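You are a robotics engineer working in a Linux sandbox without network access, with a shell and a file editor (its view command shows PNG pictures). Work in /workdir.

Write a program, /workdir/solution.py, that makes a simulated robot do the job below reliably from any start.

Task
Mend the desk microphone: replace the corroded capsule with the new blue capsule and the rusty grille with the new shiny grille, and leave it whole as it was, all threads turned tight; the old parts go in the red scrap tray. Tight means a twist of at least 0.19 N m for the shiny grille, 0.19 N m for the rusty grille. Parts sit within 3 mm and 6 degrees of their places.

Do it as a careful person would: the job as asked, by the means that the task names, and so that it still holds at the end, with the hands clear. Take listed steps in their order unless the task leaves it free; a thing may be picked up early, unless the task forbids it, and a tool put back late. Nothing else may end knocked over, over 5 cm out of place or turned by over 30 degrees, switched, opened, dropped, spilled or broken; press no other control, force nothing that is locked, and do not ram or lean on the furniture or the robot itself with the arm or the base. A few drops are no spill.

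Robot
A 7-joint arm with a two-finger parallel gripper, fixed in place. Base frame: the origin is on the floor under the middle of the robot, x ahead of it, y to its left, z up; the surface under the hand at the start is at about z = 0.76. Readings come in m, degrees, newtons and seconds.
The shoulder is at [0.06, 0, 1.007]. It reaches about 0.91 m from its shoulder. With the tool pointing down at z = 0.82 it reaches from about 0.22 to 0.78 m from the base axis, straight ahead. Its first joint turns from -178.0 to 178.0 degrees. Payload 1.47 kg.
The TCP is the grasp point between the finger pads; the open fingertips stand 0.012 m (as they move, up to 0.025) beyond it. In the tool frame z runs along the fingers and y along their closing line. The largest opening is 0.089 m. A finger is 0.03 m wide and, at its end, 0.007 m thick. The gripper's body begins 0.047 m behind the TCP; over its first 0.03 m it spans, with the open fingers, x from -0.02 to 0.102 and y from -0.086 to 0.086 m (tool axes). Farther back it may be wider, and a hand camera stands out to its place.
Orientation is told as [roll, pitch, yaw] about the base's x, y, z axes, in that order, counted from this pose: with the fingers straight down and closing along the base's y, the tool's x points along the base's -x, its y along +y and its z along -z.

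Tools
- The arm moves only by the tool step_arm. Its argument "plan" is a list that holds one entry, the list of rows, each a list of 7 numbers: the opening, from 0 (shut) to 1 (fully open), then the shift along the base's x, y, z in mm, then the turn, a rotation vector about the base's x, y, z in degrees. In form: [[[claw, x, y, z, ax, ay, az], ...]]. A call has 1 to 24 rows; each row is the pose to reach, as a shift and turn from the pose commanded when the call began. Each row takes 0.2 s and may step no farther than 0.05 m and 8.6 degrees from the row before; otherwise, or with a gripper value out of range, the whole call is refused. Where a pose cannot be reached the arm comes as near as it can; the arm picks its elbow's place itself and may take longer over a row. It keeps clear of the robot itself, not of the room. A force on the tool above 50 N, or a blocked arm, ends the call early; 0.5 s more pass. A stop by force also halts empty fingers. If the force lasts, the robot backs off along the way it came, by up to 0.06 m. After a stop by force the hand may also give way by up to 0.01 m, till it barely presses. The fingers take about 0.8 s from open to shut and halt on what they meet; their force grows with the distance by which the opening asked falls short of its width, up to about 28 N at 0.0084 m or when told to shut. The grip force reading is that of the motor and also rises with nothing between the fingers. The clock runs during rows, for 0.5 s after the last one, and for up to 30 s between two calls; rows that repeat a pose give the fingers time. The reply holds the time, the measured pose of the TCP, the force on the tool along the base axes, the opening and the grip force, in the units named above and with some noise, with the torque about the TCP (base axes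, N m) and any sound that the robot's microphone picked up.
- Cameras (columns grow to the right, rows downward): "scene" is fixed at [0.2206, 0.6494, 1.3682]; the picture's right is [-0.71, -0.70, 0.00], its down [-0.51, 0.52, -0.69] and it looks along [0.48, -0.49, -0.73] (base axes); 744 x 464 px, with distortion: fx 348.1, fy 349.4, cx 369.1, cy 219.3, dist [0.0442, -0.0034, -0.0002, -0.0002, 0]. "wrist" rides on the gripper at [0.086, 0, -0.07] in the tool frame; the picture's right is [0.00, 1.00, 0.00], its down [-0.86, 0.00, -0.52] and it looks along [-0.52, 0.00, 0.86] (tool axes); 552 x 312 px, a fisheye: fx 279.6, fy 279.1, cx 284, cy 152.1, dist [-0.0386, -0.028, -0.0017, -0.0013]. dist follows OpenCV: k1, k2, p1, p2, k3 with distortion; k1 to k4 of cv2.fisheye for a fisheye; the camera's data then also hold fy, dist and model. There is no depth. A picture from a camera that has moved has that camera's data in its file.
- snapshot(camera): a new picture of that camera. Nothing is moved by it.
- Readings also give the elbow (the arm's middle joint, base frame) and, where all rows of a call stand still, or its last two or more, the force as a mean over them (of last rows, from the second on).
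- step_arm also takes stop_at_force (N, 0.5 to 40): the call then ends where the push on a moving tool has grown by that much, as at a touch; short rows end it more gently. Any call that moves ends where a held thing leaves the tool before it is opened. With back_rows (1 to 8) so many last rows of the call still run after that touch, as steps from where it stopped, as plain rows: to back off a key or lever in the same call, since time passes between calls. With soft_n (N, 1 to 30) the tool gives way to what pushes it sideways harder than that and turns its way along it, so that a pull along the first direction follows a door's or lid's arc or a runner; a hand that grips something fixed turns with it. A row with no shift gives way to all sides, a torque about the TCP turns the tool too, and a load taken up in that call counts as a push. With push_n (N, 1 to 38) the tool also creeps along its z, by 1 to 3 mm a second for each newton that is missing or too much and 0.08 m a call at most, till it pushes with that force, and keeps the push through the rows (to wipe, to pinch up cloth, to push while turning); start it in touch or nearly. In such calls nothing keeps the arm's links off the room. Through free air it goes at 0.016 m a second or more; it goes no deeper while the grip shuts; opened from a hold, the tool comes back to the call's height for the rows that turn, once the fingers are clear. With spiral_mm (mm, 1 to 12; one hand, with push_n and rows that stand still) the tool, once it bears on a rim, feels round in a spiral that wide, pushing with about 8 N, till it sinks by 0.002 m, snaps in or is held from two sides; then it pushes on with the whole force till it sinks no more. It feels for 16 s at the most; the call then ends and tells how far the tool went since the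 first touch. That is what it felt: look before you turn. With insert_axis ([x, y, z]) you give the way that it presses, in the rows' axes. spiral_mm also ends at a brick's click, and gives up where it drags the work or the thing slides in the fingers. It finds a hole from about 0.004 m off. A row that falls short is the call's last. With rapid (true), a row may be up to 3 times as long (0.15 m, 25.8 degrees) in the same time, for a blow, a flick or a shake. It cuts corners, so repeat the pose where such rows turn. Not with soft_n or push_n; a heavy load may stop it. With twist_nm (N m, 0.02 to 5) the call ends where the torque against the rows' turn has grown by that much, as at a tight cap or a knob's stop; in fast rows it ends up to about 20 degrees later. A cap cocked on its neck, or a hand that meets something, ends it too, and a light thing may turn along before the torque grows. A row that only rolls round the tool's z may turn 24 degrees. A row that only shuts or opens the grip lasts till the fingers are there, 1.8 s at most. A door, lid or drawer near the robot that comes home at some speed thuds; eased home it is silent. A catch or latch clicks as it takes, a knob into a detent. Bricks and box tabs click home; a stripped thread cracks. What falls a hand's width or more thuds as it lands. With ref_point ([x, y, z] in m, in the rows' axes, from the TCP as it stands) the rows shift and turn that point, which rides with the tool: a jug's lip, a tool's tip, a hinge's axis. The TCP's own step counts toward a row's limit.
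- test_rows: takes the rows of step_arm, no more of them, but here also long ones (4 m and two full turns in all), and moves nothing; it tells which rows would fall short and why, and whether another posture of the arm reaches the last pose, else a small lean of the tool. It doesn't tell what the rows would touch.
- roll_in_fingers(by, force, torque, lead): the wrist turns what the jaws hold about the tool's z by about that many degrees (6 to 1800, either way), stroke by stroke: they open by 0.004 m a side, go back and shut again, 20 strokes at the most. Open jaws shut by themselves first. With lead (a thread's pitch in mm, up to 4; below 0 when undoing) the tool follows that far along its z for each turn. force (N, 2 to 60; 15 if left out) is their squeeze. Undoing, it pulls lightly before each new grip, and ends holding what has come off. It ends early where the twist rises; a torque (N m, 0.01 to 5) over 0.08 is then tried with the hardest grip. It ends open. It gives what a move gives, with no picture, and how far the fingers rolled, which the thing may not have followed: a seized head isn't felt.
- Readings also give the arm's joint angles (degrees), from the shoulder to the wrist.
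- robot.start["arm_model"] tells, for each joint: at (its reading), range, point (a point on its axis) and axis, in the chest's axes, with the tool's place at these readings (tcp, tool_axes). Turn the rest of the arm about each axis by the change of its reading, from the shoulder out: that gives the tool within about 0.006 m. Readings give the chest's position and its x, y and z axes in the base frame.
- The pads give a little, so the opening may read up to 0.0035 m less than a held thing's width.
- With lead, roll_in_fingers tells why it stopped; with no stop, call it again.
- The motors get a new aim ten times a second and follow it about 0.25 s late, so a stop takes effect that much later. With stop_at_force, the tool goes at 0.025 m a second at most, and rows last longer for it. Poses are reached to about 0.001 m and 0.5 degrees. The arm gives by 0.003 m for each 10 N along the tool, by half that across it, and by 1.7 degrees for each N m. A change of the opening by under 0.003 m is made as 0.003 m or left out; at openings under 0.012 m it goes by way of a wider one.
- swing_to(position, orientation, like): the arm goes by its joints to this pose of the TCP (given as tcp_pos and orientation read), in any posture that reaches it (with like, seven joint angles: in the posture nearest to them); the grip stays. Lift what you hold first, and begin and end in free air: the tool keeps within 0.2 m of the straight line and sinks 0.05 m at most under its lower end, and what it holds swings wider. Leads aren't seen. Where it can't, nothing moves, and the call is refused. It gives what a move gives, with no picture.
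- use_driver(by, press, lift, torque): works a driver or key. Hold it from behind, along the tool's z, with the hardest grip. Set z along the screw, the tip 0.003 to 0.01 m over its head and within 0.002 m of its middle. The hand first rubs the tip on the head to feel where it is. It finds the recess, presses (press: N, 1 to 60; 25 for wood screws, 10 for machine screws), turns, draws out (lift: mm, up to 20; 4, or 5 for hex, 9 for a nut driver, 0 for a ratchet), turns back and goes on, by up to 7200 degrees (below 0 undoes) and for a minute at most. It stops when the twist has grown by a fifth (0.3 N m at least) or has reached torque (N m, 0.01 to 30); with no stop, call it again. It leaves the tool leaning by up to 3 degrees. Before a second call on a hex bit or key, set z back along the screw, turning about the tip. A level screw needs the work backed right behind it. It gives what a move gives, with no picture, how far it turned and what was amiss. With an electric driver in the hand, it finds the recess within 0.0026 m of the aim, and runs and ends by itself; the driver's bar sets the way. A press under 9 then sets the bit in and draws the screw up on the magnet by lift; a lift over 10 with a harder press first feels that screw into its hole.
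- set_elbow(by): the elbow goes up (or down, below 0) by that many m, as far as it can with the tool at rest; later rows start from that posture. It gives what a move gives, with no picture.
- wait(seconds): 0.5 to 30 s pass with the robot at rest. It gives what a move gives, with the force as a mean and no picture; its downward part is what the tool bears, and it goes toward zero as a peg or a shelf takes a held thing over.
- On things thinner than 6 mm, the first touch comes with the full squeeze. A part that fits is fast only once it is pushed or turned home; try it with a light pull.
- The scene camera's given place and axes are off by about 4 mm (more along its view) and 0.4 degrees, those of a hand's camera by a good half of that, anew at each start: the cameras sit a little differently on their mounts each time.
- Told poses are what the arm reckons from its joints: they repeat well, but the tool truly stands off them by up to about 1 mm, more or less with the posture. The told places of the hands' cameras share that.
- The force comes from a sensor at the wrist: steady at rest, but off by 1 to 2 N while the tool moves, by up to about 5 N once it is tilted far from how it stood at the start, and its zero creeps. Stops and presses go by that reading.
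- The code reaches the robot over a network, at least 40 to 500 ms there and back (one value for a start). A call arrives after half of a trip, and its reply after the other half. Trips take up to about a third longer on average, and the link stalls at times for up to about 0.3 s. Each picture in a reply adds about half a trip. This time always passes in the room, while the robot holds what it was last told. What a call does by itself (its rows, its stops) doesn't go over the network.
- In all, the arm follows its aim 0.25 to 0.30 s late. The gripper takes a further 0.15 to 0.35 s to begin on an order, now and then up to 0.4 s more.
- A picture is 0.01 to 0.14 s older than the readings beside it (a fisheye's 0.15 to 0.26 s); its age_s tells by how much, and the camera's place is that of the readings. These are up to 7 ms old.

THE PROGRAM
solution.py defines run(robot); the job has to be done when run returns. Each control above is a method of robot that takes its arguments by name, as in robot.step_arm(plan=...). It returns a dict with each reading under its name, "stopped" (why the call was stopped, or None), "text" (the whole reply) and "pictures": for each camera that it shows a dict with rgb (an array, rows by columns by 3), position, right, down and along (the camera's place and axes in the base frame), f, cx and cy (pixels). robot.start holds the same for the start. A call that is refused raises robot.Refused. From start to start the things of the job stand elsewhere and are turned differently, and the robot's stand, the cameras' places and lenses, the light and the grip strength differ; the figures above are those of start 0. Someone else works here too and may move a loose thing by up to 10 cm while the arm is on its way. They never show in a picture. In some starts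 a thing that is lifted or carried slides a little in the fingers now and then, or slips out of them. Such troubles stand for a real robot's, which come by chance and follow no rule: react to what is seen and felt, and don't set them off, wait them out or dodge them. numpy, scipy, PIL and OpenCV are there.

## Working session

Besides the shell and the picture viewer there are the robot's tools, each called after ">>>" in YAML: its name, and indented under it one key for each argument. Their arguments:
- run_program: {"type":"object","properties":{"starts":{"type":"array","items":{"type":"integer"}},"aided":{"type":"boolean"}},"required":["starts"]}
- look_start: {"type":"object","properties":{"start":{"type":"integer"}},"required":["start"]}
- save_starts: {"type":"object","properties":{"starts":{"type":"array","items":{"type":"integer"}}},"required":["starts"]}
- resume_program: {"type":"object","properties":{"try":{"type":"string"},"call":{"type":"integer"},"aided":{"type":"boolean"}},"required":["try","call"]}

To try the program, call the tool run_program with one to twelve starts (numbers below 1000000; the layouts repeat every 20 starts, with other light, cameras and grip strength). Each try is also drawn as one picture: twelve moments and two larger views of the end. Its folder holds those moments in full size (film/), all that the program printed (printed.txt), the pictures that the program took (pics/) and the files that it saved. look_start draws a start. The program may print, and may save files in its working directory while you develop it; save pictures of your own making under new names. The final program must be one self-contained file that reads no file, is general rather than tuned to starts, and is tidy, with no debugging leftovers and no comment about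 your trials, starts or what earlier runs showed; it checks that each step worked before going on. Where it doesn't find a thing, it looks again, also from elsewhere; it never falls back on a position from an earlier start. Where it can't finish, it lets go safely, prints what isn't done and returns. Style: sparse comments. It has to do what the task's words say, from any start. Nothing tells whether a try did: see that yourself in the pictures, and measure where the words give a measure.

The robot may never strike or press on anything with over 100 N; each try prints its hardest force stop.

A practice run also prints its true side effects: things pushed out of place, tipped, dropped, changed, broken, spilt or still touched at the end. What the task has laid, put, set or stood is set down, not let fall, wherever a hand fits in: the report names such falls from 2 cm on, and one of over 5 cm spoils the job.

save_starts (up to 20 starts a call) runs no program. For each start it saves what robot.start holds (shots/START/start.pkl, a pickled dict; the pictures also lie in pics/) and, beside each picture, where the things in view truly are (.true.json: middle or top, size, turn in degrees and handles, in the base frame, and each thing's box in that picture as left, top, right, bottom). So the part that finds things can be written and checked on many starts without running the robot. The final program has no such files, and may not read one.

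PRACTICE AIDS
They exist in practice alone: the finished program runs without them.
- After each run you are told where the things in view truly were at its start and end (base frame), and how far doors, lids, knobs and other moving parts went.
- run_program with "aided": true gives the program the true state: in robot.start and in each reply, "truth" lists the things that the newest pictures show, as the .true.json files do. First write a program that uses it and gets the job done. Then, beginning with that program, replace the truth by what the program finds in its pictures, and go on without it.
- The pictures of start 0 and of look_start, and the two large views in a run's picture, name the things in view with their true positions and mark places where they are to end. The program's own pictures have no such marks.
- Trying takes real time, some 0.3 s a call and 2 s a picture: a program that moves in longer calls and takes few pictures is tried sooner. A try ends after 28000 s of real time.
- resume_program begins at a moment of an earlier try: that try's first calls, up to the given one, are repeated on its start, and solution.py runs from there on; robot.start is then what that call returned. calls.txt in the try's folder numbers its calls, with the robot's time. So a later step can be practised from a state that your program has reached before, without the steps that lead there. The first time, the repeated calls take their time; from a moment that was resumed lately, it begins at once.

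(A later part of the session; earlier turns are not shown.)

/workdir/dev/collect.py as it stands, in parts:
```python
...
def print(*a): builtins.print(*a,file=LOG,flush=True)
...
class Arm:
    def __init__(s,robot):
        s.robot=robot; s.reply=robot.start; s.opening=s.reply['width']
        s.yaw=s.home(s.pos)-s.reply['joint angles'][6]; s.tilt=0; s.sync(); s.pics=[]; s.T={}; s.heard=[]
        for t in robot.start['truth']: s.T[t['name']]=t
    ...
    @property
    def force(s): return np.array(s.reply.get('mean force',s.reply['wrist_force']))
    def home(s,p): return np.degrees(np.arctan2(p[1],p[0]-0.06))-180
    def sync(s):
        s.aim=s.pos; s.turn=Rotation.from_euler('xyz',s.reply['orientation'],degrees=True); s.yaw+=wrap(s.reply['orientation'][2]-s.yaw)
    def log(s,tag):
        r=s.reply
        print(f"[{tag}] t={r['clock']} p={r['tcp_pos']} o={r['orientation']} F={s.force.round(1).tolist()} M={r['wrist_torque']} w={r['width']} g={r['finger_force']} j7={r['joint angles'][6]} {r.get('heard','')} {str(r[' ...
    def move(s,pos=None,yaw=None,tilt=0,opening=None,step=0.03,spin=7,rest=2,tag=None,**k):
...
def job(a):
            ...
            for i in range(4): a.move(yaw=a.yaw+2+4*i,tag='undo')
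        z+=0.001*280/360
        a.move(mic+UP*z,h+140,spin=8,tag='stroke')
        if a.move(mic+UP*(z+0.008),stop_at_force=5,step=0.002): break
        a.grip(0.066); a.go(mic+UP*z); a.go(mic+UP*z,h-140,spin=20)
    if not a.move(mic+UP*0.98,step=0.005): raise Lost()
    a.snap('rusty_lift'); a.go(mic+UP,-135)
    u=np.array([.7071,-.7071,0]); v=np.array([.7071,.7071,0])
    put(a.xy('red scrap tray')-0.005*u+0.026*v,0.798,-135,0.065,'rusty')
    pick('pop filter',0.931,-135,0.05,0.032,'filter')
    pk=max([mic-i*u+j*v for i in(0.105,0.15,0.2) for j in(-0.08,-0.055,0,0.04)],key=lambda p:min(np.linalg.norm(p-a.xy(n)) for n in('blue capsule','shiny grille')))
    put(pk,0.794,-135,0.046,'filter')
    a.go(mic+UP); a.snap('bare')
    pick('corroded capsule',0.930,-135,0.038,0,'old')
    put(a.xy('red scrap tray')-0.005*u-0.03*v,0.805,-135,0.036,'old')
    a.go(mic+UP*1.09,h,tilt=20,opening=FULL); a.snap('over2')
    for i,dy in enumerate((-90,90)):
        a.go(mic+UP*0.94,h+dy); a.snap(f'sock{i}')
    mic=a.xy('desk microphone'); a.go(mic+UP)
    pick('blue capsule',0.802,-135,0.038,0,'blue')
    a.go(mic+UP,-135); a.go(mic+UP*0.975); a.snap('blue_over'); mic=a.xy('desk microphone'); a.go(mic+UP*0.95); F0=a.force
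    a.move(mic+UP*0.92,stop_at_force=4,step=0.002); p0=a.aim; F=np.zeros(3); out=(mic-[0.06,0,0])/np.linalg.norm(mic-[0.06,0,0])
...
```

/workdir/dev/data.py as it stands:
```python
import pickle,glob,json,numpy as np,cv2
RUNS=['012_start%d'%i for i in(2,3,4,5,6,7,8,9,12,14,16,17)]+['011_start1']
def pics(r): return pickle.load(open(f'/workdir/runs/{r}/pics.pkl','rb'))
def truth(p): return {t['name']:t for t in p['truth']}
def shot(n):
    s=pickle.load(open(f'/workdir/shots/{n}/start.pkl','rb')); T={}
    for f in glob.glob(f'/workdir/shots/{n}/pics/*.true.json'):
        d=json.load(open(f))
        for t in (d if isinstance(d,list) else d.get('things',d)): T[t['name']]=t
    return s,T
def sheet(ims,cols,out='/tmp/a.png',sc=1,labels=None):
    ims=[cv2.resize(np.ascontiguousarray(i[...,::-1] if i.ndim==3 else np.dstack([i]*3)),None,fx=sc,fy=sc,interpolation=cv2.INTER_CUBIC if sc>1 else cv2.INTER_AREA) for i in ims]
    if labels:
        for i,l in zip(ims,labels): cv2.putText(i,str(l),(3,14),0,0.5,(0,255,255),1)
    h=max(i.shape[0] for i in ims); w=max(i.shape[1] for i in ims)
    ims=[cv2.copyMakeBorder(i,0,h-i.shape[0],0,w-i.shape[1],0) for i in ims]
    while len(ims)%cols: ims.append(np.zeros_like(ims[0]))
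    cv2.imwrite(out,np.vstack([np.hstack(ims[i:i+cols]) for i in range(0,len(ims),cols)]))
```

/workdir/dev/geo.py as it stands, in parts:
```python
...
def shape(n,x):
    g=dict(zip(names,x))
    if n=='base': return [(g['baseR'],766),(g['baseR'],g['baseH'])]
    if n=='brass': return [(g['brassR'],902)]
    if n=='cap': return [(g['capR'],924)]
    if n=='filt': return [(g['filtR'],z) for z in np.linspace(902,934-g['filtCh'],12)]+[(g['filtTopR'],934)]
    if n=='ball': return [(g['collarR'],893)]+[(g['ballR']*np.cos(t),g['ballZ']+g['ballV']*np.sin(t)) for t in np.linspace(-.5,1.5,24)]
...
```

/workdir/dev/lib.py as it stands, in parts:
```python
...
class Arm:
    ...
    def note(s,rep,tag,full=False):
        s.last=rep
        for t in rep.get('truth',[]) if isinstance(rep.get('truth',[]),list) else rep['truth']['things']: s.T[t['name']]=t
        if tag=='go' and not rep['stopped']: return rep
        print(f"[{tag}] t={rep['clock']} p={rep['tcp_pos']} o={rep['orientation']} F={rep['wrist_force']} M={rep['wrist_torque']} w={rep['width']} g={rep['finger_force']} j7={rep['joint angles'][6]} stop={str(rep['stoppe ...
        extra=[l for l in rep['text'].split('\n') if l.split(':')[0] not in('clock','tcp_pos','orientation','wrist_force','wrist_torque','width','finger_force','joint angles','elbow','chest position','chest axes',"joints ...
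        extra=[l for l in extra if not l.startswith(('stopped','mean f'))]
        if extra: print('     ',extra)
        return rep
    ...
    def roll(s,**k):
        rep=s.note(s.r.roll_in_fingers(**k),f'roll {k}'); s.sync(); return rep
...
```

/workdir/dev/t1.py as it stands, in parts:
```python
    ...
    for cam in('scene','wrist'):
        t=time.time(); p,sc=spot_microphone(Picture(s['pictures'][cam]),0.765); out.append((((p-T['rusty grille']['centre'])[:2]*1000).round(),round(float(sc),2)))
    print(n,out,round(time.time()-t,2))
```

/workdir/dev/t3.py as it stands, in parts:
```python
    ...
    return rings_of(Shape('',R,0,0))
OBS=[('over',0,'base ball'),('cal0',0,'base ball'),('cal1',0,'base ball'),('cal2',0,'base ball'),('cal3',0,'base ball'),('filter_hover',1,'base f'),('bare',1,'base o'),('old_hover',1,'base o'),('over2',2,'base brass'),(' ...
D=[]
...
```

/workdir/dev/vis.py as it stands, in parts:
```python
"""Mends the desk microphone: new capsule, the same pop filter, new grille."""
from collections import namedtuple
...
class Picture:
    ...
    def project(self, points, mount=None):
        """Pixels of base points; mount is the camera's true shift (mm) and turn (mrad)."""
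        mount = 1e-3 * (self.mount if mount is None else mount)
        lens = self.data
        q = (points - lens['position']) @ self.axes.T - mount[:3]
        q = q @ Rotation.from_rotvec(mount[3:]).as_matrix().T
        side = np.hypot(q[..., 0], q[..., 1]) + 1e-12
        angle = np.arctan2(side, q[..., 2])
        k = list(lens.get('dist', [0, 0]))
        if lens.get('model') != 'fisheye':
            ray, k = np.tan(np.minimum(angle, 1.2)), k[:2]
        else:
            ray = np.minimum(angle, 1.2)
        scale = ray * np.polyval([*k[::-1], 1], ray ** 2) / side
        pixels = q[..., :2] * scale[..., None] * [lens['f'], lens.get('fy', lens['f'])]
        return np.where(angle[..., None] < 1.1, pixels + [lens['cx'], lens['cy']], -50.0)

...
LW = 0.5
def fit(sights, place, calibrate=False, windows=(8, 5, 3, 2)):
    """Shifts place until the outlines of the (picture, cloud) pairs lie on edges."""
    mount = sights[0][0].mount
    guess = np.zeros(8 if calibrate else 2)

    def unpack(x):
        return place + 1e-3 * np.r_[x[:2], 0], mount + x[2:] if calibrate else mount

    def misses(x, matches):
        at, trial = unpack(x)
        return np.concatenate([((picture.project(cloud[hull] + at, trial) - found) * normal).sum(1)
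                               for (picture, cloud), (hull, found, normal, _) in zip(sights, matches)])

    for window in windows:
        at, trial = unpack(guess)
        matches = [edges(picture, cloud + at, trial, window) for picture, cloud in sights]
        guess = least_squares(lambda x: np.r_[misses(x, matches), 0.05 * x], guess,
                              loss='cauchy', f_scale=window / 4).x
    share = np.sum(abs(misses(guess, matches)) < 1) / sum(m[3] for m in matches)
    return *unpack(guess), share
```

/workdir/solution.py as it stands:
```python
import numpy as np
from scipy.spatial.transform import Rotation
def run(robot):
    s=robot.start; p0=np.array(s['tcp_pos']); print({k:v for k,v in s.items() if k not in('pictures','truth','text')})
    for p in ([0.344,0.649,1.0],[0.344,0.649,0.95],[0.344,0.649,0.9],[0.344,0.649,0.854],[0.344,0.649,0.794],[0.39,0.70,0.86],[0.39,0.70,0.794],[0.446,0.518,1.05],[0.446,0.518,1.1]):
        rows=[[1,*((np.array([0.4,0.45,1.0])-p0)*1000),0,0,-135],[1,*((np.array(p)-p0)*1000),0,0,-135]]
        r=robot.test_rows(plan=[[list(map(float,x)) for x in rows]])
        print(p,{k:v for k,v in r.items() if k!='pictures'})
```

```bash
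cd /workdir/dev && cat > main.py <<'EOF'
"""Mends the desk microphone: new capsule, the same pop filter, new grille."""
from collections import namedtuple

import cv2
import numpy as np
from numpy.linalg import norm
from scipy.optimize import least_squares
from scipy.spatial.transform import Rotation

UP = np.array([0.0, 0.0, 1.0])
FLAT = np.array([1.0, 1.0, 0.0])
BENCH_Z = 0.765
MIC_HEIGHT = 0.186
TRANSIT = 0.235
FINGERTIP = 0.0244
STROKE = 280
STROKE_LEAD = 0.001 * STROKE / 360

# Hue (middle, half range), saturation range and brightness range.
TONES = {
    'blue': (218, 16, 0.36, 1.0, 0.10, 1.0),
    'red': (2, 11, 0.55, 1.0, 0.15, 1.0),
    'yellow': (48, 10, 0.56, 1.0, 0.15, 1.0),
    'brass': (48, 14, 0.30, 1.0, 0.25, 1.0),
    'rust': (21, 7, 0.28, 0.8, 0.08, 0.6),
    'green': (115, 45, 0.12, 0.4, 0.15, 0.7),
    'dark': (0, 180, 0.0, 0.30, 0.0, 0.36),
    'steel': (0, 180, 0.0, 0.30, 0.12, 1.0),
    'white': (0, 180, 0.0, 0.25, 0.42, 1.0),
}

# A round thing: its outline as (radius, height) rings in mm over its foot, the height and
# radius of the patch that shows its tone, and the height of its foot in the microphone.
Shape = namedtuple('Shape', 'tone rings height radius seat')
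DOME = [(27.7 * np.cos(t), 26.2 + 32.8 * np.sin(t)) for t in np.linspace(0, 1.5, 20)]
CUP = [(18, z) for z in np.linspace(0, 28, 10)] + [(15.1, 32.2)]
BASE = Shape('dark', [(59.7, 4), (59.7, 12)], 0.012, 0.060, 0.0)
SOCKET = Shape('brass', [(19.9, 0)], 0.0, 0.020, 0.137)

# grip: the TCP's height over the foot; squeeze: the opening asked for to hold it.
Part = namedtuple('Part', Shape._fields + ('name', 'width', 'grip', 'squeeze'))
RUSTY = Part('rust', DOME, 0.029, 0.0275, 0.128, 'rusty grille', 0.054, 0.029, 0.0)
SHINY = RUSTY._replace(tone='steel', name='shiny grille')
FILTER = Part('yellow', CUP, 0.018, 0.019, 0.137, 'pop filter', 0.036, 0.029, 0.031)
CORRODED = Part('green', [(10.2, 30.4)], 0.030, 0.0105, 0.129, 'corroded capsule', 0.024, 0.036, 0.0)
BLUE = CORRODED._replace(tone='white', name='blue capsule')


class Trouble(Exception):
    """A step did not work."""


def wrap(angle):
    return (angle + 180) % 360 - 180


def heading(yaw):
    return np.array([np.cos(np.radians(yaw)), np.sin(np.radians(yaw)), 0.0])


def apart(a, b):
    return norm((a - b)[..., :2], axis=-1)


def sample(image, pixels):
    pixels = pixels.astype(np.float32)
    return cv2.remap(image, pixels[..., 0], pixels[..., 1], cv2.INTER_LINEAR)


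def cloud_of(shape):
    turn = np.linspace(0, 2 * np.pi, 90, endpoint=False)
    return 1e-3 * np.vstack([np.c_[r * np.cos(turn), r * np.sin(turn), np.full_like(turn, z)]
                             for r, z in shape.rings])


class Grid:
    """Level squares around a point."""
    CELL = 0.002

    def __init__(self, middle, reach):
        steps = np.arange(-reach, reach, self.CELL)
        x, y = np.meshgrid(steps, steps)
        self.points = middle + np.dstack([x, y, 0 * x])

    def mean(self, values, inner, outer):
        n = int(outer / self.CELL)
        r = np.hypot(*np.mgrid[-n:n + 1, -n:n + 1]) * self.CELL
        ring = np.float32((r >= inner) & (r <= outer))
        return cv2.filter2D(values, -1, ring / ring.sum(), borderType=cv2.BORDER_CONSTANT)

    def best(self, score):
        at = np.unravel_index(score.argmax(), score.shape)
        return self.points[at], score[at]


class Picture:
    """A camera's picture; mount is how far it truly is shifted (mm) and turned (mrad)."""

    def __init__(self, data, mount):
        self.lens, self.mount = data, mount
        self.axes = np.array([data['right'], data['down'], data['along']])
        rgb = np.asarray(data['rgb'], np.float32) / 256
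        self.hsv = cv2.cvtColor(cv2.GaussianBlur(rgb, (0, 0), 1.0), cv2.COLOR_RGB2HSV)
        self.lab = cv2.cvtColor(cv2.GaussianBlur(rgb, (0, 0), 0.7), cv2.COLOR_RGB2Lab)
        self.lab[..., 0] /= 2

    def project(self, points, change=0):
        lens, mount = self.lens, 1e-3 * (self.mount + change)
        q = (points - lens['position']) @ self.axes.T - mount[:3]
        q = q @ Rotation.from_rotvec(mount[3:]).as_matrix().T
        side = np.hypot(q[..., 0], q[..., 1]) + 1e-12
        angle = np.minimum(np.arctan2(side, q[..., 2]), 1.2)
        ray, k = angle, list(lens.get('dist', []))
        if lens.get('model') != 'fisheye':
            ray, k = np.tan(angle), k[:2]
        scale = ray * np.polyval([*k[::-1], 1], ray ** 2) / side
        pixels = q[..., :2] * scale[..., None] * [lens['f'], lens.get('fy', lens['f'])]
        return np.where(angle[..., None] < 1.1, pixels + [lens['cx'], lens['cy']] - 0.5, -50.0)

    def mask(self, tone):
        hue, spread, s_low, s_high, v_low, v_high = TONES[tone]
        h, s, v = cv2.split(self.hsv)
        return np.float32((abs(wrap(h - hue)) <= spread) & (s >= s_low) & (s <= s_high)
                          & (v >= v_low) & (v <= v_high))

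    def blot(self, tone):
        closed = cv2.morphologyEx(self.mask(tone), cv2.MORPH_CLOSE, np.ones((5, 5), np.uint8))
        return 50 * cv2.GaussianBlur(closed, (0, 0), 1.5)

    def shows(self, tone, points):
        return sample(self.mask(tone), self.project(points))

    def patch_score(self, shape, grid):
        """Near 1 where the shape's foot would have to be to show a patch of its tone and size."""
        seen = self.shows(shape.tone, grid.points + UP * shape.height)
        outside = 1.3 * shape.radius
        return grid.mean(seen, 0, shape.radius) - 1.5 * grid.mean(seen, outside, outside + 0.008)

    def spot(self, shape, near, reach):
        grid = Grid(near, reach + 0.09)
        foot, score = grid.best(self.patch_score(shape, grid) * (apart(grid.points, near) < reach))
        return foot if score > 0.45 else None

    def edges(self, image, cloud, change, window):
        """The cloud's outline points, the edge pixels beside them, their normals and a count."""
        pixels = self.project(cloud, change)
        hull = cv2.convexHull(np.float32(pixels), returnPoints=False)[:, 0]
        outline = pixels[hull]
        along = np.roll(outline, -1, 0) - np.roll(outline, 1, 0)
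        normal = along[:, ::-1] * [1, -1] / (norm(along, axis=1)[:, None] + 1e-9)
        steps = np.arange(-window - 1, window + 1.01, 0.2)
        values = np.atleast_3d(sample(image, outline[:, None] + steps[:, None] * normal[:, None]))
        contrast = norm(values[:, 10:] - values[:, :-10], axis=-1)
        at = contrast.argmax(1)
        half = np.array(image.shape[1::-1]) / 2
        good = ((at > 0) & (at < contrast.shape[1] - 1) & (contrast.max(1) > 5)
                & (abs(outline - half) < half - window - 3).all(1))
        found = outline + steps[5:-5][at][:, None] * normal
        return hull[good], found[good], normal[good], len(hull)


def fit(pictures, shapes, foot, calibrate=False):
    """Moves a stack of shapes, and if asked the camera's mount, until outlines lie on edges.

    Gives the first shape's foot, the mount's change and the share of outline that matches.
    """
    sights = [(picture, cloud_of(shape) + UP * (shape.seat - shapes[0].seat),
               picture.blot(shape.tone)) for picture in pictures for shape in shapes]

    def unpack(x):
        return foot + 1e-3 * np.r_[x[:2], 0], x[2:] if calibrate else 0

    def misses(x):
        at, change = unpack(x)
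        return np.concatenate([((picture.project(cloud[hull] + at, change) - found) * normal).sum(1)
                               for (picture, cloud, _), (hull, found, normal, _)
                               in zip(sights, matches)])

    guess = np.zeros(8 if calibrate else 2)
    for window in (12, 6, 3, 2, 2):
        at, change = unpack(guess)
        matches = [picture.edges(blot if window > 3 else picture.lab, cloud + at, change, window)
                   for picture, cloud, blot in sights]
        guess = least_squares(lambda x: np.r_[misses(x), 0.05 * x], guess,
                              loss='cauchy', f_scale=window / 4).x
    return *unpack(guess), np.sum(abs(misses(guess)) < 1) / sum(m[3] for m in matches)


def spot_microphone(picture, floor):
    """A dark foot on the blue tray with a rusty head over it."""
    grid = Grid(UP * floor, 0.8)
    base = grid.mean(picture.shows(BASE.tone, grid.points + UP * BASE.height), 0, 0.055)
    tray = grid.mean(picture.shows('blue', grid.points), 0.066, 0.085)
    head = picture.shows(RUSTY.tone, grid.points + UP * (RUSTY.seat + RUSTY.height))
    return grid.best(base * tray * grid.mean(head, 0, 0.024))


def outlines(seen):
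    return cv2.findContours(np.uint8(seen > 0.5), cv2.RETR_EXTERNAL, cv2.CHAIN_APPROX_SIMPLE)[0]


def spot_scrap_tray(picture, near):
    """The middle of the red tray's floor and the direction of one of its sides."""
    grid = Grid(near, 0.45)
    red = picture.shows('red', grid.points + UP * 0.004) * picture.shows('red', grid.points + UP * 0.024)
    red = cv2.morphologyEx(red, cv2.MORPH_CLOSE, np.ones((5, 5), np.uint8))
    for outline in sorted(outlines(red), key=cv2.contourArea, reverse=True):
        middle, sides, angle = cv2.minAreaRect(outline)
        full = cv2.contourArea(cv2.convexHull(outline)) > 0.8 * np.prod(sides)
        if full and all(0.10 < side * grid.CELL < 0.145 for side in sides):
            return grid.points[0, 0] + np.r_[np.multiply(middle, grid.CELL), 0.004], angle
    return None


def job_tray(picture, grid):
    area = np.zeros(grid.points.shape[:2], np.uint8)
    blue = cv2.morphologyEx(picture.shows('blue', grid.points), cv2.MORPH_OPEN, np.ones((3, 3), np.uint8))
    found = outlines(blue)
    if found:
        cv2.fillConvexPoly(area, cv2.convexHull(max(found, key=cv2.contourArea)), 1)
    return area


class Arm:
    """Keeps count of the commanded pose, so that moves can be asked for in the base frame."""
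    FULL = 0.089

    def __init__(self, robot):
        self.robot, self.reply, self.opening = robot, robot.start, self.FULL
        model = robot.start['arm_model']
        shoulder, elbow, wrist = np.array(model['point'])[[1, 3, 5]]
        self.shoulder = shoulder + robot.start['chest position']
        self.length = norm(elbow - shoulder) + norm(wrist - elbow) - 0.006
        self.wrist = wrist - model['tcp']
        self.sync()

    @property
    def position(self):
        return np.array(self.reply['tcp_pos'])

    @property
    def attitude(self):
        return Rotation.from_euler('xyz', self.reply['orientation'], degrees=True)

    @property
    def force(self):
        return np.array(self.reply.get('mean force', self.reply['wrist_force']))

    @property
    def twist(self):
        return self.reply['wrist_torque'][2]

    def heard(self, *sounds):
        return any(sound in str(self.reply.get('heard')) for sound in sounds)

    def home(self, point):
        """The yaw in the middle of the wrist's range; it turns the camera away from the robot."""
        x, y, _ = point - self.shoulder
        return np.degrees(np.arctan2(y, x)) - 180

    def reach(self, z):
        rise = z + self.wrist[2] - self.shoulder[2]
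        return norm(self.wrist[:2]) + np.sqrt(self.length ** 2 - rise ** 2)

    def nearest(self, point):
        """The point, drawn in to where the upright tool reaches."""
        out = (point - self.shoulder) * FLAT
        return point - out * max(0, 1 - self.reach(point[2]) / norm(out))

    def sync(self):
        self.aim, self.turn = self.position, self.attitude
        _, self.tilt, yaw = self.reply['orientation']
        rough = self.home(self.aim) - self.reply['joint angles'][6]
        self.yaw = rough + wrap(yaw - rough)

    def move(self, to=None, yaw=None, tilt=0, step=0.03, rest=2, **stops):
        """A straight move; False where it was stopped."""
        start = np.r_[self.aim, self.tilt, self.yaw]
        way = np.r_[self.aim if to is None else to, tilt, self.yaw if yaw is None else yaw] - start
        count = int(np.ceil(max(norm(way[:3]) / step, norm(way[3:]) / 7.5, 1)))
        path = [start + way * min(1, (i + 1) / count) for i in range(count + rest)]
        while path:
            poses, path = path[:24], path[24:]
            turns = [Rotation.from_euler('yz', pose[3:], degrees=True) for pose in poses]
            rows = [np.r_[self.opening / self.FULL, 1000 * (pose[:3] - self.aim),
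                          (turn * self.turn.inv()).as_rotvec(degrees=True)].tolist()
                    for pose, turn in zip(poses, turns)]
            self.reply = self.robot.step_arm(plan=[rows], **stops)
            if self.reply['stopped']:
                self.sync()
                if 'left the tool' in self.reply['stopped']:
                    raise Trouble('it slipped out of the fingers')
                return False
            self.aim, (self.tilt, self.yaw), self.turn = poses[-1][:3], poses[-1][3:], turns[-1]
        return True

    def go(self, to, yaw=None, tilt=0, step=0.03):
        """A move through free air, corrected until the readings agree."""
        yaw = self.yaw if yaw is None else yaw
        for _ in range(3):
            if not self.move(to, yaw, tilt, step):
                raise Trouble('the arm met something on its way')
            miss = self.position - to
            if norm(miss) < 0.0008 and (self.attitude * self.turn.inv()).magnitude() < 0.008:
                return
            self.sync()
            self.aim = self.aim - np.clip(miss, -0.0002, 0.0002)
        if norm(miss) > 0.003:
            raise Trouble('the arm does not reach the place')

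    def feel(self, to, force):
        """Creeps toward a point; True where it touched on the way."""
        return not self.move(to, step=0.0025, stop_at_force=force)

    def grip(self, opening):
        self.opening = opening
        self.move(tilt=self.tilt, rest=0)


class Repair:
    def __init__(self, robot):
        self.robot, self.arm = robot, Arm(robot)
        self.mount = np.zeros(6)
        self.mic = UP * BENCH_Z
        self.held = None
        self.loose = {}

    def look(self):
        return Picture(self.robot.snapshot(camera='wrist')['pictures']['wrist'], self.mount)

    def level(self, point, height):
        return point * FLAT + UP * (self.mic[2] + height)

    def rise(self):
        if self.arm.aim[2] < self.mic[2] + TRANSIT - 0.005:
            self.arm.go(self.arm.nearest(self.level(self.arm.aim, TRANSIT)))

    def travel(self, point, yaw):
        self.rise()
        self.arm.go(self.arm.nearest(self.level(point, TRANSIT)), yaw)

    def overview(self, point):
        self.rise()
        self.arm.go(self.arm.nearest(self.level(point, 0.325)), self.arm.home(point), tilt=20)
        return self.look()

    def search(self, name, spot):
        """Looks from over the microphone, then from around it, until spot gives an answer."""
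        home = self.arm.home(self.mic)
        for shift, side in ((0, 0), (0.14, 90), (0.14, -90), (0.12, 0)):
            found = spot(self.overview(self.mic + shift * heading(home + side)))
            if found is not None:
                return found
        raise Trouble(f'{name} is nowhere to be seen')

    def find_microphone(self):
        arm = self.arm
        scene = self.robot.snapshot(camera='scene')['pictures']['scene']
        guesses = [spot_microphone(picture, self.mic[2])
                   for picture in (Picture(scene, np.zeros(6)), self.look())]
        places = [place for place, score in sorted(guesses, key=lambda g: -g[1]) if score > 0.2]
        places += [arm.shoulder - 0.5 * heading(arm.home(arm.aim) + turn) for turn in (0, 35, -35)]
        for place in places:
            foot, score = spot_microphone(self.overview(place), self.mic[2])
            if score > 0.2 and self.calibrate(foot):
                return
        raise Trouble('the microphone is nowhere to be seen')

    def calibrate(self, foot):
        """Views from all round the microphone give its axis and the camera's true mount."""
        arm, pictures = self.arm, []
        for turn, height in ((0, 0.275), (120, 0.22), (0, 0.22), (-120, 0.22)):
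            arm.go(arm.nearest(foot + UP * height), arm.home(foot) + turn)
            pictures.append(self.look())
        foot, change, share = fit(pictures, [BASE, RUSTY], foot, calibrate=True)
        note('calibrate', foot, change, share)
        if share < 0.6 or pictures[-1].spot(BASE, foot, 0.012) is None:
            return False
        self.mic = foot
        foot = foot * FLAT + UP * (self.feel_top() - MIC_HEIGHT)
        self.mic, change, share = fit(pictures, [BASE, RUSTY], foot, calibrate=True)
        self.mount = self.mount + change
        note('calibrate', self.mic, change, share)
        return share > 0.6

    def feel_top(self):
        """The height of the grille's crown, by a light touch with shut fingers."""
        arm, crown = self.arm, self.mic + UP * (MIC_HEIGHT + FINGERTIP)
        arm.go(crown + UP * 0.02)
        arm.grip(0)
        touched = arm.feel(crown - UP * 0.015, 3)
        height = arm.position[2] - FINGERTIP
        arm.go(crown + UP * 0.02)
        if not touched:
            raise Trouble('no grille was felt on the microphone')
        return height

    def over_microphone(self, yaw):
        """Goes over the microphone and finds its axis anew."""
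        for _ in range(4):
            self.travel(self.mic, yaw)
            picture = self.look()
            foot = picture.spot(BASE, self.mic, 0.015)
            if foot is None:
                self.mic = self.search('the microphone', lambda p: p.spot(BASE, self.mic, 0.15))
                continue
            self.mic, _, share = fit([picture], [BASE], foot)
            note('mic', self.mic, share)
            if share > 0.4 and apart(self.mic, self.arm.position) < 0.004:
                return picture
        raise Trouble('the microphone is not seen clearly')

    def uppermost(self, shape):
        """Whether this is what shows on top of the microphone."""
        picture = self.over_microphone(self.arm.home(self.mic))
        return picture.spot(shape, self.mic + UP * shape.seat, 0.006) is not None

    def spot_loose(self, picture, wanted):
        """Notes where the loose parts stand on the job tray and gives the wanted one."""
        grid = Grid(self.mic, 0.36)
        free = job_tray(picture, grid) * (apart(grid.points, self.mic) > BASE.radius)
        scrap = spot_scrap_tray(picture, self.mic)
        if scrap:
            free *= apart(grid.points, scrap[0]) > 0.06
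        self.loose = {}
        for part in (SHINY, FILTER, BLUE, RUSTY, CORRODED):
            foot, score = grid.best(picture.patch_score(part, grid) * free)
            note('loose', part.name, foot, score)
            if score > 0.5:
                self.loose[part.name] = foot, part.radius
                free *= apart(grid.points, foot) > part.radius + 0.008
        return self.loose[wanted.name][0] if wanted.name in self.loose else None

    def free_yaw(self, part, foot, yaws=None):
        """The yaw nearest to home at which hand and fingers clear what stands around."""
        home = self.arm.home(foot)
        yaws = home + np.arange(-135, 136, 15) if yaws is None else home + wrap(yaws - home)
        hand = (-0.04, 0.105, 0.075)
        fingers = (-0.016, 0.016, part.width / 2 + 0.025)
        things = [(self.mic, 0.025, hand), (self.mic, 0.05, fingers)]
        things += [(*thing, fingers) for name, thing in self.loose.items() if name != part.name]

        def room(yaw):
            gaps = []
            for place, radius, (back, front, side) in things:
                x, y = (foot - place) @ heading(yaw), abs((foot - place) @ heading(yaw + 90))
                gaps.append(max(back - x, x - front, y - side) - radius)
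            return min(*gaps, 0.012) - 2e-5 * abs(yaw - home)

        return max(yaws[abs(yaws - home) <= 140], key=room)

    def grasp(self, part, foot):
        arm = self.arm
        arm.opening = part.width + 0.015
        arm.go(foot + UP * (part.grip + 0.05))
        if not arm.move(foot + UP * part.grip, stop_at_force=5):
            raise Trouble('the fingers met something on the way down')
        self.close_on(part)

    def close_on(self, part):
        self.arm.grip(part.squeeze)
        if abs(self.arm.reply['width'] - part.width) > 0.0035:
            raise Trouble('the fingers did not get hold of it')
        self.held = part

    def let_go(self, part):
        self.arm.grip(part.width + 0.012)
        self.held = None

    def lift(self, height):
        self.arm.go(self.arm.aim + UP * height, step=0.005)

    def fetch(self, part):
        """Picks a loose part up, after a last look from close by."""
        arm = self.arm
        for _ in range(4):
            arm.opening = arm.FULL
            foot = self.search(f'the {part.name}', lambda p: self.spot_loose(p, part))
            arm.opening = 0.07
            self.travel(foot, self.free_yaw(part, foot))
            arm.go(arm.nearest(foot + UP * (part.grip + 0.06)))
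            picture = self.look()
            foot = picture.spot(part, foot, 0.012)
            if foot is None:
                continue
            foot, _, share = fit([picture], [part], foot)
            note('fetch', part.name, foot, share)
            if share > 0.4:
                self.grasp(part, foot)
                peek(self, 'grip')
                self.lift(0.04)
                return
        raise Trouble('it is not seen clearly')

    def set_down(self, part, foot):
        arm = self.arm
        arm.go(foot + UP * (part.grip + 0.035))
        peek(self, 'down')
        if not arm.feel(foot + UP * (part.grip - 0.012), 3):
            raise Trouble('nothing was felt under it')
        self.let_go(part)
        arm.go(arm.nearest(foot + UP * (part.grip + 0.08)), step=0.015)
        if self.look().spot(part, foot, 0.03) is None:
            raise Trouble('it is not seen where it was put')

    def scrap(self, part):
        """Sets the held part down in its own half of the red tray."""
        arm = self.arm
        self.travel(arm.aim, arm.home(arm.aim))
        for _ in range(4):
            middle, angle = (spot_scrap_tray(self.look(), self.mic)
                             or self.search('the scrap tray', lambda p: spot_scrap_tray(p, self.mic)))
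            yaw = self.free_yaw(part, middle, angle + np.arange(0, 360, 90))
            side = heading(yaw + 90)
            foot = (middle + heading(yaw) * (-0.025 if part is RUSTY else 0.031)
                    + side * np.clip((self.mic - middle) @ side, -0.007, 0.007))
            note('scrap', middle, angle, yaw, foot)
            there = apart(foot, arm.aim) < 0.01 and abs(arm.tilt) < 1
            self.travel(foot, yaw)
            if there:
                return self.set_down(part, foot)
        raise Trouble('the scrap tray is not seen clearly')

    def spot_free(self, picture):
        """A bare place on the job tray with room for the hand."""
        grid = Grid(self.mic, 0.3)
        bare = np.uint8(picture.shows('blue', grid.points) > 0.5) * job_tray(picture, grid)
        room = cv2.distanceTransform(bare, cv2.DIST_L2, 5) * grid.CELL
        stretch = apart(grid.points, self.arm.shoulder)
        fits = (room > 0.03) & (stretch < self.arm.reach(self.mic[2] + TRANSIT))
        score = np.minimum(room, 0.045) + 0.5 * np.minimum(apart(grid.points, self.mic), 0.13)
        place, score = grid.best((score - 0.02 * stretch) * fits)
        return place if score > 0 else None

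    def park(self, part):
        for _ in range(4):
            foot = self.search('a free place', self.spot_free)
            note('park', foot)
            self.travel(foot, self.free_yaw(part, foot))
            if self.look().shows('blue', Grid(foot, 0.022).points).mean() > 0.97:
                return self.set_down(part, foot)
        raise Trouble('no place stays free for it')

    def stroke_back(self, part, point, yaw):
        self.let_go(part)
        self.arm.go(point)
        self.arm.go(point, yaw)
        self.close_on(part)

    def unscrew(self, part):
        arm, home = self.arm, self.arm.home(self.mic)
        self.travel(self.mic, home - STROKE / 2)
        self.grasp(part, self.mic + UP * part.seat)
        point = arm.aim
        for _ in range(8):
            point = point + UP * STROKE_LEAD
            if not (arm.move(yaw=arm.yaw + 3) and arm.move(point, home + STROKE / 2)):
                raise Trouble('it does not turn')
            if not arm.feel(point + UP * 0.008, 5):
                return self.lift(0.045)
            self.stroke_back(part, point, home - STROKE / 2)
        raise Trouble('it does not come off its thread')

    def pull_off(self, part):
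        arm = self.arm
        self.grasp(part, self.mic + UP * part.seat)
        peek(self, 'grip')
        start, zero = arm.position[2], arm.force[2]
        for _ in range(30):
            arm.move(arm.aim + UP * 0.002)
            if arm.position[2] > start + 0.005:
                break
        if zero - arm.force[2] > 8:
            raise Trouble('it sticks, and the microphone comes up with it')
        self.lift(0.035)

    def lower_on(self, part, force, slack):
        """Lowers the held part on the microphone; where it lands high, tries beside that."""
        arm, seat = self.arm, self.mic + UP * (part.seat + part.grip)
        arm.go(seat + UP * (0.048 if part is SHINY else 0.03))
        for shift, side in [(0, 0)] + [(r, a) for r in (0.0015, 0.003) for a in (0, 180, 90, 270)]:
            target = seat + shift * heading(arm.yaw + side)
            arm.go(target * FLAT + UP * arm.aim[2])
            arm.feel(target - UP * 0.01, force)
            note('landed', part.name, arm.position - seat)
            if arm.position[2] < seat[2] + slack:
                return
            arm.move(arm.aim + UP * 0.006)
        raise Trouble('it does not go down on its seat')

    def press_in(self, part):
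        """Pushes until the capsule snaps in, making up for the arm's sideways give."""
        arm = self.arm
        zero = arm.force
        self.lower_on(part, 4, 0.004)
        start, load = arm.aim, np.zeros(3)
        inward = heading(arm.home(self.mic))
        for _ in range(30):
            if not arm.move(arm.aim + 0.002 * (0.3 * inward - UP) + 0.00015 * load * FLAT):
                break
            load = arm.force - zero
            if arm.heard('snap', 'click') or load[2] > 40:
                break
        snapped = arm.heard('snap', 'click')
        arm.move(start - UP * 0.0015, step=0.004)
        if not snapped:
            raise Trouble('it did not snap in')

    def slip_on(self, part):
        self.lower_on(part, 7, 0.003)

    def screw_on(self, part):
        arm, home = self.arm, self.arm.home(self.mic)
        arm.go(arm.aim, home + STROKE / 2)
        zero = arm.twist
        self.lower_on(part, 4, 0.006)
        point = self.mic * FLAT + UP * arm.position[2]
        for _ in range(8):
            point = point - UP * STROKE_LEAD
            if not arm.move(point - UP * 0.0005, home - STROKE / 2, twist_nm=0.1):
                break
            self.stroke_back(part, point, home + STROKE / 2)
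        else:
            raise Trouble('its thread does not take')
        if arm.yaw < home - STROKE / 2 + 60:
            self.stroke_back(part, point, home)
        for _ in range(50):
            arm.move(yaw=arm.yaw - (3 if arm.twist - zero < 0.2 else 1))
            if arm.twist - zero > 0.4:
                return
        raise Trouble('it does not get tight')

    def remove(self, part, loosen, put_away, beneath):
        self.arm.opening = 0.07
        if self.uppermost(part):
            loosen(part)
        else:
            self.fetch(part)
        put_away(part)
        if not self.uppermost(beneath):
            raise Trouble('the microphone does not look as it should')

    def install(self, part, fasten):
        self.fetch(part)
        self.over_microphone(self.arm.home(self.mic))
        fasten(part)
        self.let_go(part)
        self.lift(0.03)
        self.arm.opening = 0.07
        if not self.uppermost(part):
            raise Trouble('it is not seen on the microphone')

    def steps(self):
        return [
            ('find the microphone', self.find_microphone),
            ('scrap the rusty grille', lambda: self.remove(RUSTY, self.unscrew, self.scrap, FILTER)),
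            ('lift the pop filter off', lambda: self.remove(FILTER, self.pull_off, self.park, CORRODED)),
            ('scrap the corroded capsule', lambda: self.remove(CORRODED, self.pull_off, self.scrap, SOCKET)),
            ('press the blue capsule in', lambda: self.install(BLUE, self.press_in)),
            ('put the pop filter back', lambda: self.install(FILTER, self.slip_on)),
            ('screw the shiny grille tight', lambda: self.install(SHINY, self.screw_on)),
        ]


def run(robot):
    repair = Repair(robot)
    steps = repair.steps()
    for done, (name, step) in enumerate(steps):
        try:
            note('STEP', name)
            step()
        except (Trouble, robot.Refused) as trouble:
            print(f'Could not {name}: {trouble}.')
            print('Not done:', '; '.join(name for name, _ in steps[done:]))
            peek(repair, 'trouble')
            return
    note('crown', repair.feel_top() - repair.mic[2] - MIC_HEIGHT)
    repair.overview(repair.mic)
    print('The microphone is mended.')
EOF
cat > wrap.py <<'EOF'


# ---- development wrapper ----
import pickle as _pk
_LOG = open('log.txt', 'w'); _PICS = []; _T = {}
def note(*a):
    print('   #', *[np.round(x, 4).tolist() if isinstance(x, (np.ndarray, float, np.floating)) else x for x in a], file=_LOG, flush=True)
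def peek(r, tag):
    if _T: note('peek', tag); r.look()
class _Spy:
    def __init__(s, r): s.r = r; s.start = r.start; s.Refused = r.Refused; s.last = r.start; s.n = 0
    def __getattr__(s, name):
        def call(**k):
            import sys
            f = sys._getframe(1); st = []
            while f and f.f_code.co_name != 'run': st.append(f.f_code.co_name); f = f.f_back
            st = '<'.join(x for x in st if x not in ('move', '<lambda>', 'look'))[:40]
            r = getattr(s.r, name)(**k); s.n += 1
            if name == 'snapshot':
                p = dict(r['pictures'][k['camera']]); p['rgb'] = cv2.imencode('.png', np.asarray(p['rgb']))[1]
                p.update(name=f'{s.n} {st}', truth=r.get('truth', []), tcp=np.array(s.last['tcp_pos']), ori=s.last['orientation'], width=s.last['width']); _PICS.append(p)
                print(s.n, 'PIC', len(_PICS) - 1, st, file=_LOG)
                for t in p['truth']:
                    o = _T.get(t['name']); _T[t['name']] = t
                    if 'tilt' in t and o and (norm(np.subtract(t['centre'], o['centre'])) > 0.0015 or abs(t['tilt'] - o['tilt']) > 1):
                        rel = Rotation.from_euler('xyz', p['ori'], degrees=True).inv().apply(np.array(t['centre']) - p['tcp']) * 1000
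                        note('TRUE', t['name'], t['centre'], 'yaw', t['yaw'], 'tilt', t['tilt'], 'rel', rel.round(0), 'w', p['width'], 'tooltilt', p['ori'][1])
            elif 'tcp_pos' in r:
                s.last = r
                print(s.n, f"[{st}] t={r['clock']} p={r['tcp_pos']} o={r['orientation']} F={r.get('mean force', r['wrist_force'])} M={r['wrist_torque']} w={r['width']} g={r['finger_force']} j7={r['joint angles'][6]}",
                      'HEARD ' + str(r['heard']) if r.get('heard') else '', str(r['stopped'] or '').split('; the comm')[0].replace('the force on the tool changed by as much as was asked', 'force'), file=_LOG, flush=True)
            return r
        return call
_run = run
def run(robot):
    for t in robot.start.get('truth', []): _T[t['name']] = t
    try: _run(_Spy(robot))
    finally: _pk.dump(_PICS, open('pics.pkl', 'wb'))
EOF
cat > build.sh <<'EOF'
cd /workdir; cat dev/main.py dev/wrap.py $1 > solution.py; python -m pyflakes solution.py 2>/dev/null; python -m py_compile solution.py
EOF
sh build.sh
cat > t2.py <<'EOF'
from data import *; from main import *; import main,time,sys
main.note=lambda *a:None
np.set_printoptions(precision=1,suppress=True,linewidth=200,sign=' ',floatmode='fixed')
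u=np.array([.70711,-.70711,0]); v=np.array([.70711,.70711,0])
E={}
for r in RUNS:
    P={p['name']:p for p in pics(r)}; t0=time.time(); Z=np.zeros(6)
    tm=np.array(truth(P['over'])['rusty grille']['centre']); 
    m,sc=spot_microphone(Picture(P['over'],Z),0.765)
    V=[Picture(P[k],Z) for k in('cal0','cal1','cal2','cal3')]
    m,mt,q=fit(V,[BASE,RUSTY],m,True)
    R=Repair.__new__(Repair); R.mic=m; R.spot_loose(Picture(P['over2'],mt),SHINY); T=truth(P['over2'])
    sc=[spot_scrap_tray(Picture(P[k],mt),m) for k in('over','cal2','old_lift','over2')]
    print(r,(m-tm)[:2]*1e3,mt,round(q,2),{k[:4]:round(1e3*apart(f,np.array(T[k]['centre']))) for k,(f,_) in R.loose.items()},[s and (round(1e3*apart(s[0],np.array(T['red scrap tray']['centre']))),round(s[1])) for s in sc])
    for k,sh,name in(('cal2',RUSTY,None),('filter_hover',FILTER,None),('bare',CORRODED,None),('blue_over',SOCKET,None),('blue_over',BASE,None),('filter2_over',BLUE,None),('filter2_over',BASE,None),('done',SHINY,None),
        ('blue_hover',BLUE,'blue capsule'),('filter2_hover',FILTER,'pop filter'),('shiny_hover',SHINY,'shiny grille')):
        if k not in P: continue
        p=Picture(P[k],mt); ref=m+UP*sh.seat if name is None else np.r_[truth(P[k])[name]['centre'][:2],.765]+(m-tm)*FLAT
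        g=Grid(ref+[0.003,0.001,0],0.1); c,s=g.best(p.patch_score(sh,g)*(apart(g.points,ref)<.012)); f,_,q=fit([p],[sh],c)
        E.setdefault((k,sh.tone),[]).append([(c-ref)@u*1e3,(c-ref)@v*1e3,s,(f-ref)@u*1e3,(f-ref)@v*1e3,q])
for k,e in E.items():
    e=np.array(e); print(k,'coarse',abs(e[:,:2]).max(0),'score %.2f q %.2f'%(e[:,2].min(),e[:,5].min())); print('   u',e[:,3]); print('   v',e[:,4])
EOF
python t2.py
```

```text
012_start2 [-0.0 -0.4] [-1.5 -2.9  3.2 -0.0  2.2 -0.9] 0.77 {'shin': 1, 'pop ': 1, 'blue': 1} [(3, 45), (3, 45), (3, 45), (3, 45)]
012_start3 [ 0.1  0.2] [-2.8 -1.2  0.8  2.6 -0.3 -4.3] 0.77 {'shin': 2, 'pop ': 1, 'blue': 2} [(2, 45), (2, 45), (2, 45), (2, 44)]
012_start4 [ 1.2 -0.5] [ 1.5 -0.6 -3.2  3.8  0.1 -0.8] 0.75 {'shin': 2, 'pop ': 2, 'blue': 2} [(3, 45), (3, 45), (2, 45), (2, 45)]
012_start5 [ 0.5 -0.3] [-0.8 -1.9  3.8  3.0 -1.9 -2.1] 0.76 {'shin': 3, 'pop ': 1, 'blue': 1} [(3, 45), (2, 45), (1, 45), (3, 45)]
012_start6 [ 0.5  0.0] [ 1.1 -0.8  2.0  3.9  3.1 -1.4] 0.79 {'shin': 4, 'pop ': 1, 'blue': 2} [(3, 45), (2, 45), (1, 45), (2, 45)]
012_start7 [-0.6  0.8] [ 2.0 -0.5  1.8 -3.4 -1.1 -1.8] 0.79 {'shin': 2, 'pop ': 1, 'blue': 2} [(1, 45), (0, 45), (1, 45), (1, 45)]
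012_start8 [-0.5 -0.2] [ 1.3 -2.9  3.0 -2.0 -0.3 -0.1] 0.78 {'shin': 2, 'pop ': 0, 'blue': 3} [(1, 45), (1, 46), (1, 45), (1, 46)]
012_start9 [ 0.7  1.1] [-1.4 -1.9  2.4  4.3  2.3 -5.0] 0.77 {'shin': 4, 'pop ': 3, 'blue': 2} [(2, 44), (1, 45), (1, 45), (1, 45)]
012_start12 [-0.5 -0.2] [ 0.8  2.5  0.1 -2.1 -3.0 -2.6] 0.79 {'shin': 2, 'pop ': 1, 'blue': 2} [(3, 45), (2, 45), (1, 45), (1, 45)]
012_start14 [ 0.2 -0.4] [-1.5 -2.6 -0.5 -1.7 -1.1  0.4] 0.74 {'shin': 3, 'pop ': 1, 'blue': 1} [(3, 45), (2, 45), (2, 45), (3, 45)]
012_start16 [-0.2 -0.2] [-0.0 -1.1 -1.4 -1.2 -2.6  1.3] 0.77 {'shin': 1, 'pop ': 1, 'blue': 1} [(3, 45), (2, 45), (2, 45), (3, 45)]
012_start17 [ 1.1  0.2] [ 3.2 -2.0  4.5  4.3  0.6  1.5] 0.76 {'shin': 1, 'pop ': 2, 'blue': 0} [(3, 45), (2, 45), (2, 45), (3, 45)]
011_start1 [-0.8  0.5] [ 0.6 -0.8 -2.0  1.0  0.5  0.3] 0.78 {'shin': 2, 'pop ': 2, 'blue': 2} [(1, 45), (1, 46), (1, 45), (1, 45)]
('cal2', 'rust') coarse [ 1.4  8.5] score 0.63 q 0.65
   u [-0.1  0.1 -0.1  0.1  0.1  0.1  0.1  0.1 -0.1 -0.1  0.1 -0.0 -0.1]
   v [-0.2 -0.4 -0.2 -0.2 -0.1  0.0 -0.2 -0.1 -0.1 -0.4 -0.2 -0.4 -0.1]
('filter_hover', 'yellow') coarse [ 1.4  1.4] score 0.79 q 0.48
   u [-0.0 -0.6 -0.7 -0.9 -0.9  0.7  0.0  0.1 -0.1 -0.2  0.2 -0.5  0.6]
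   v [ 0.2  4.9 -0.2  0.4 -0.4  5.2  0.4 -0.6  0.3  0.2  5.6  4.4  5.3]
('bare', 'green') coarse [ 1.4  1.4] score 0.82 q 0.42
   u [ 1.0  0.9  0.2  0.4  0.9  1.5  1.2  1.1  1.3 -0.9  1.2 -1.5  1.8]
   v [-0.4 -0.5 -0.7  0.1 -0.4 -0.4  0.4 -0.9  0.0 -0.3  0.1 -1.1 -0.1]
('blue_over', 'brass') coarse [ 1.4  1.4] score 0.87 q 0.98
   u [-0.0 -0.1 -1.2 -0.8 -0.5  0.3  0.4  0.2 -0.2  0.2 -0.0 -0.8  0.4]
   v [ 0.1 -0.3 -0.3  0.4 -0.3  0.0  0.5 -0.5  0.5  0.1  0.3 -0.4  0.3]
('blue_over', 'dark') coarse [ 1.4  4.2] score 0.79 q 0.79
   u [ 0.1 -0.0 -1.0 -0.6 -0.5  0.3  0.5  0.2 -0.3  0.4 -0.0 -0.8  0.3]
   v [ 0.1 -0.4 -0.5 -0.0 -0.4 -0.0  0.4 -0.4  0.5  0.0  0.7 -0.3  0.5]
('filter2_over', 'white') coarse [ 1.4  1.4] score 0.63 q 0.58
   u [-0.3 -0.3 -1.3 -0.8 -0.6  0.1  0.0 -0.1  0.4  0.0  0.0 -0.8  0.5]
   v [-0.2 -0.6 -0.3  0.2 -0.4  0.0  0.6 -0.6 -0.6 -0.0  0.2 -0.6 -0.0]
('filter2_over', 'dark') coarse [ 2.8  7.1] score 0.71 q 0.78
   u [-0.2 -0.1 -1.1 -0.8 -0.7 -0.1 -0.1 -0.2  0.2  0.1  0.2 -1.0  0.3]
   v [-0.1 -0.7 -0.1 -0.2 -0.4 -0.2  0.3 -0.6  0.3 -0.3  0.3 -0.6 -0.1]
('done', 'steel') coarse [  11.3  138.6] score -0.00 q 0.12
   u [  0.2  -0.0  -1.6  -0.8  -0.9   0.6 -14.7   0.0  -4.9  18.1  -1.5   0.7]
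   v [  -0.1   -0.2   -0.9    0.1    0.0    0.2   -2.7   -0.9   -0.1 -162.3   -1.3    0.9]
('blue_hover', 'white') coarse [ 1.4  1.4] score 0.85 q 0.98
   u [ 0.2  0.2 -0.8 -0.5 -0.8  0.9  0.2  0.7 -0.3 -0.3 -0.3 -0.9  0.8]
   v [ 0.1 -0.6 -0.4  0.0 -0.2 -1.3 -0.1 -0.9 -0.3 -0.1 -0.1 -0.2 -1.2]
('filter2_hover', 'yellow') coarse [ 1.4  1.4] score 0.94 q 1.00
   u [ 0.8  0.0 -1.0 -0.0 -1.0  0.8  0.3 -0.0 -0.1 -0.4  0.7 -0.5  0.0]
   v [-0.2 -0.4  0.1 -0.2  0.1 -0.0 -0.1 -0.7 -0.6 -0.5  0.1 -0.1 -0.1]
('shiny_hover', 'steel') coarse [ 2.8  7.1] score 0.87 q 0.86
   u [ 0.5 -0.2 -0.1  0.4 -0.2  0.7 -0.2  0.1  0.5 -0.2  0.3 -0.2  0.4]
   v [ 0.1 -1.0 -0.5  0.2 -0.5 -0.2 -0.8 -0.5  0.1  0.4 -0.1 -0.2  0.4]
```

```bash
cd /workdir/dev && python - <<'EOF'
s=open('main.py').read()
s=s.replace("""        picture = self.over_microphone(self.arm.home(self.mic))
        return picture.spot""","""        picture = self.over_microphone(self.arm.home(self.mic))
        if shape is SHINY:
            proud = self.feel_top() - self.mic[2] - MIC_HEIGHT
            note('crown', proud)
            return abs(proud) < 0.0018
        return picture.spot""")
s=s.replace("""    note('crown', repair.feel_top() - repair.mic[2] - MIC_HEIGHT)
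""","")
open('main.py','w').write(s)
EOF
sh build.sh
```

```text
(no output)
```

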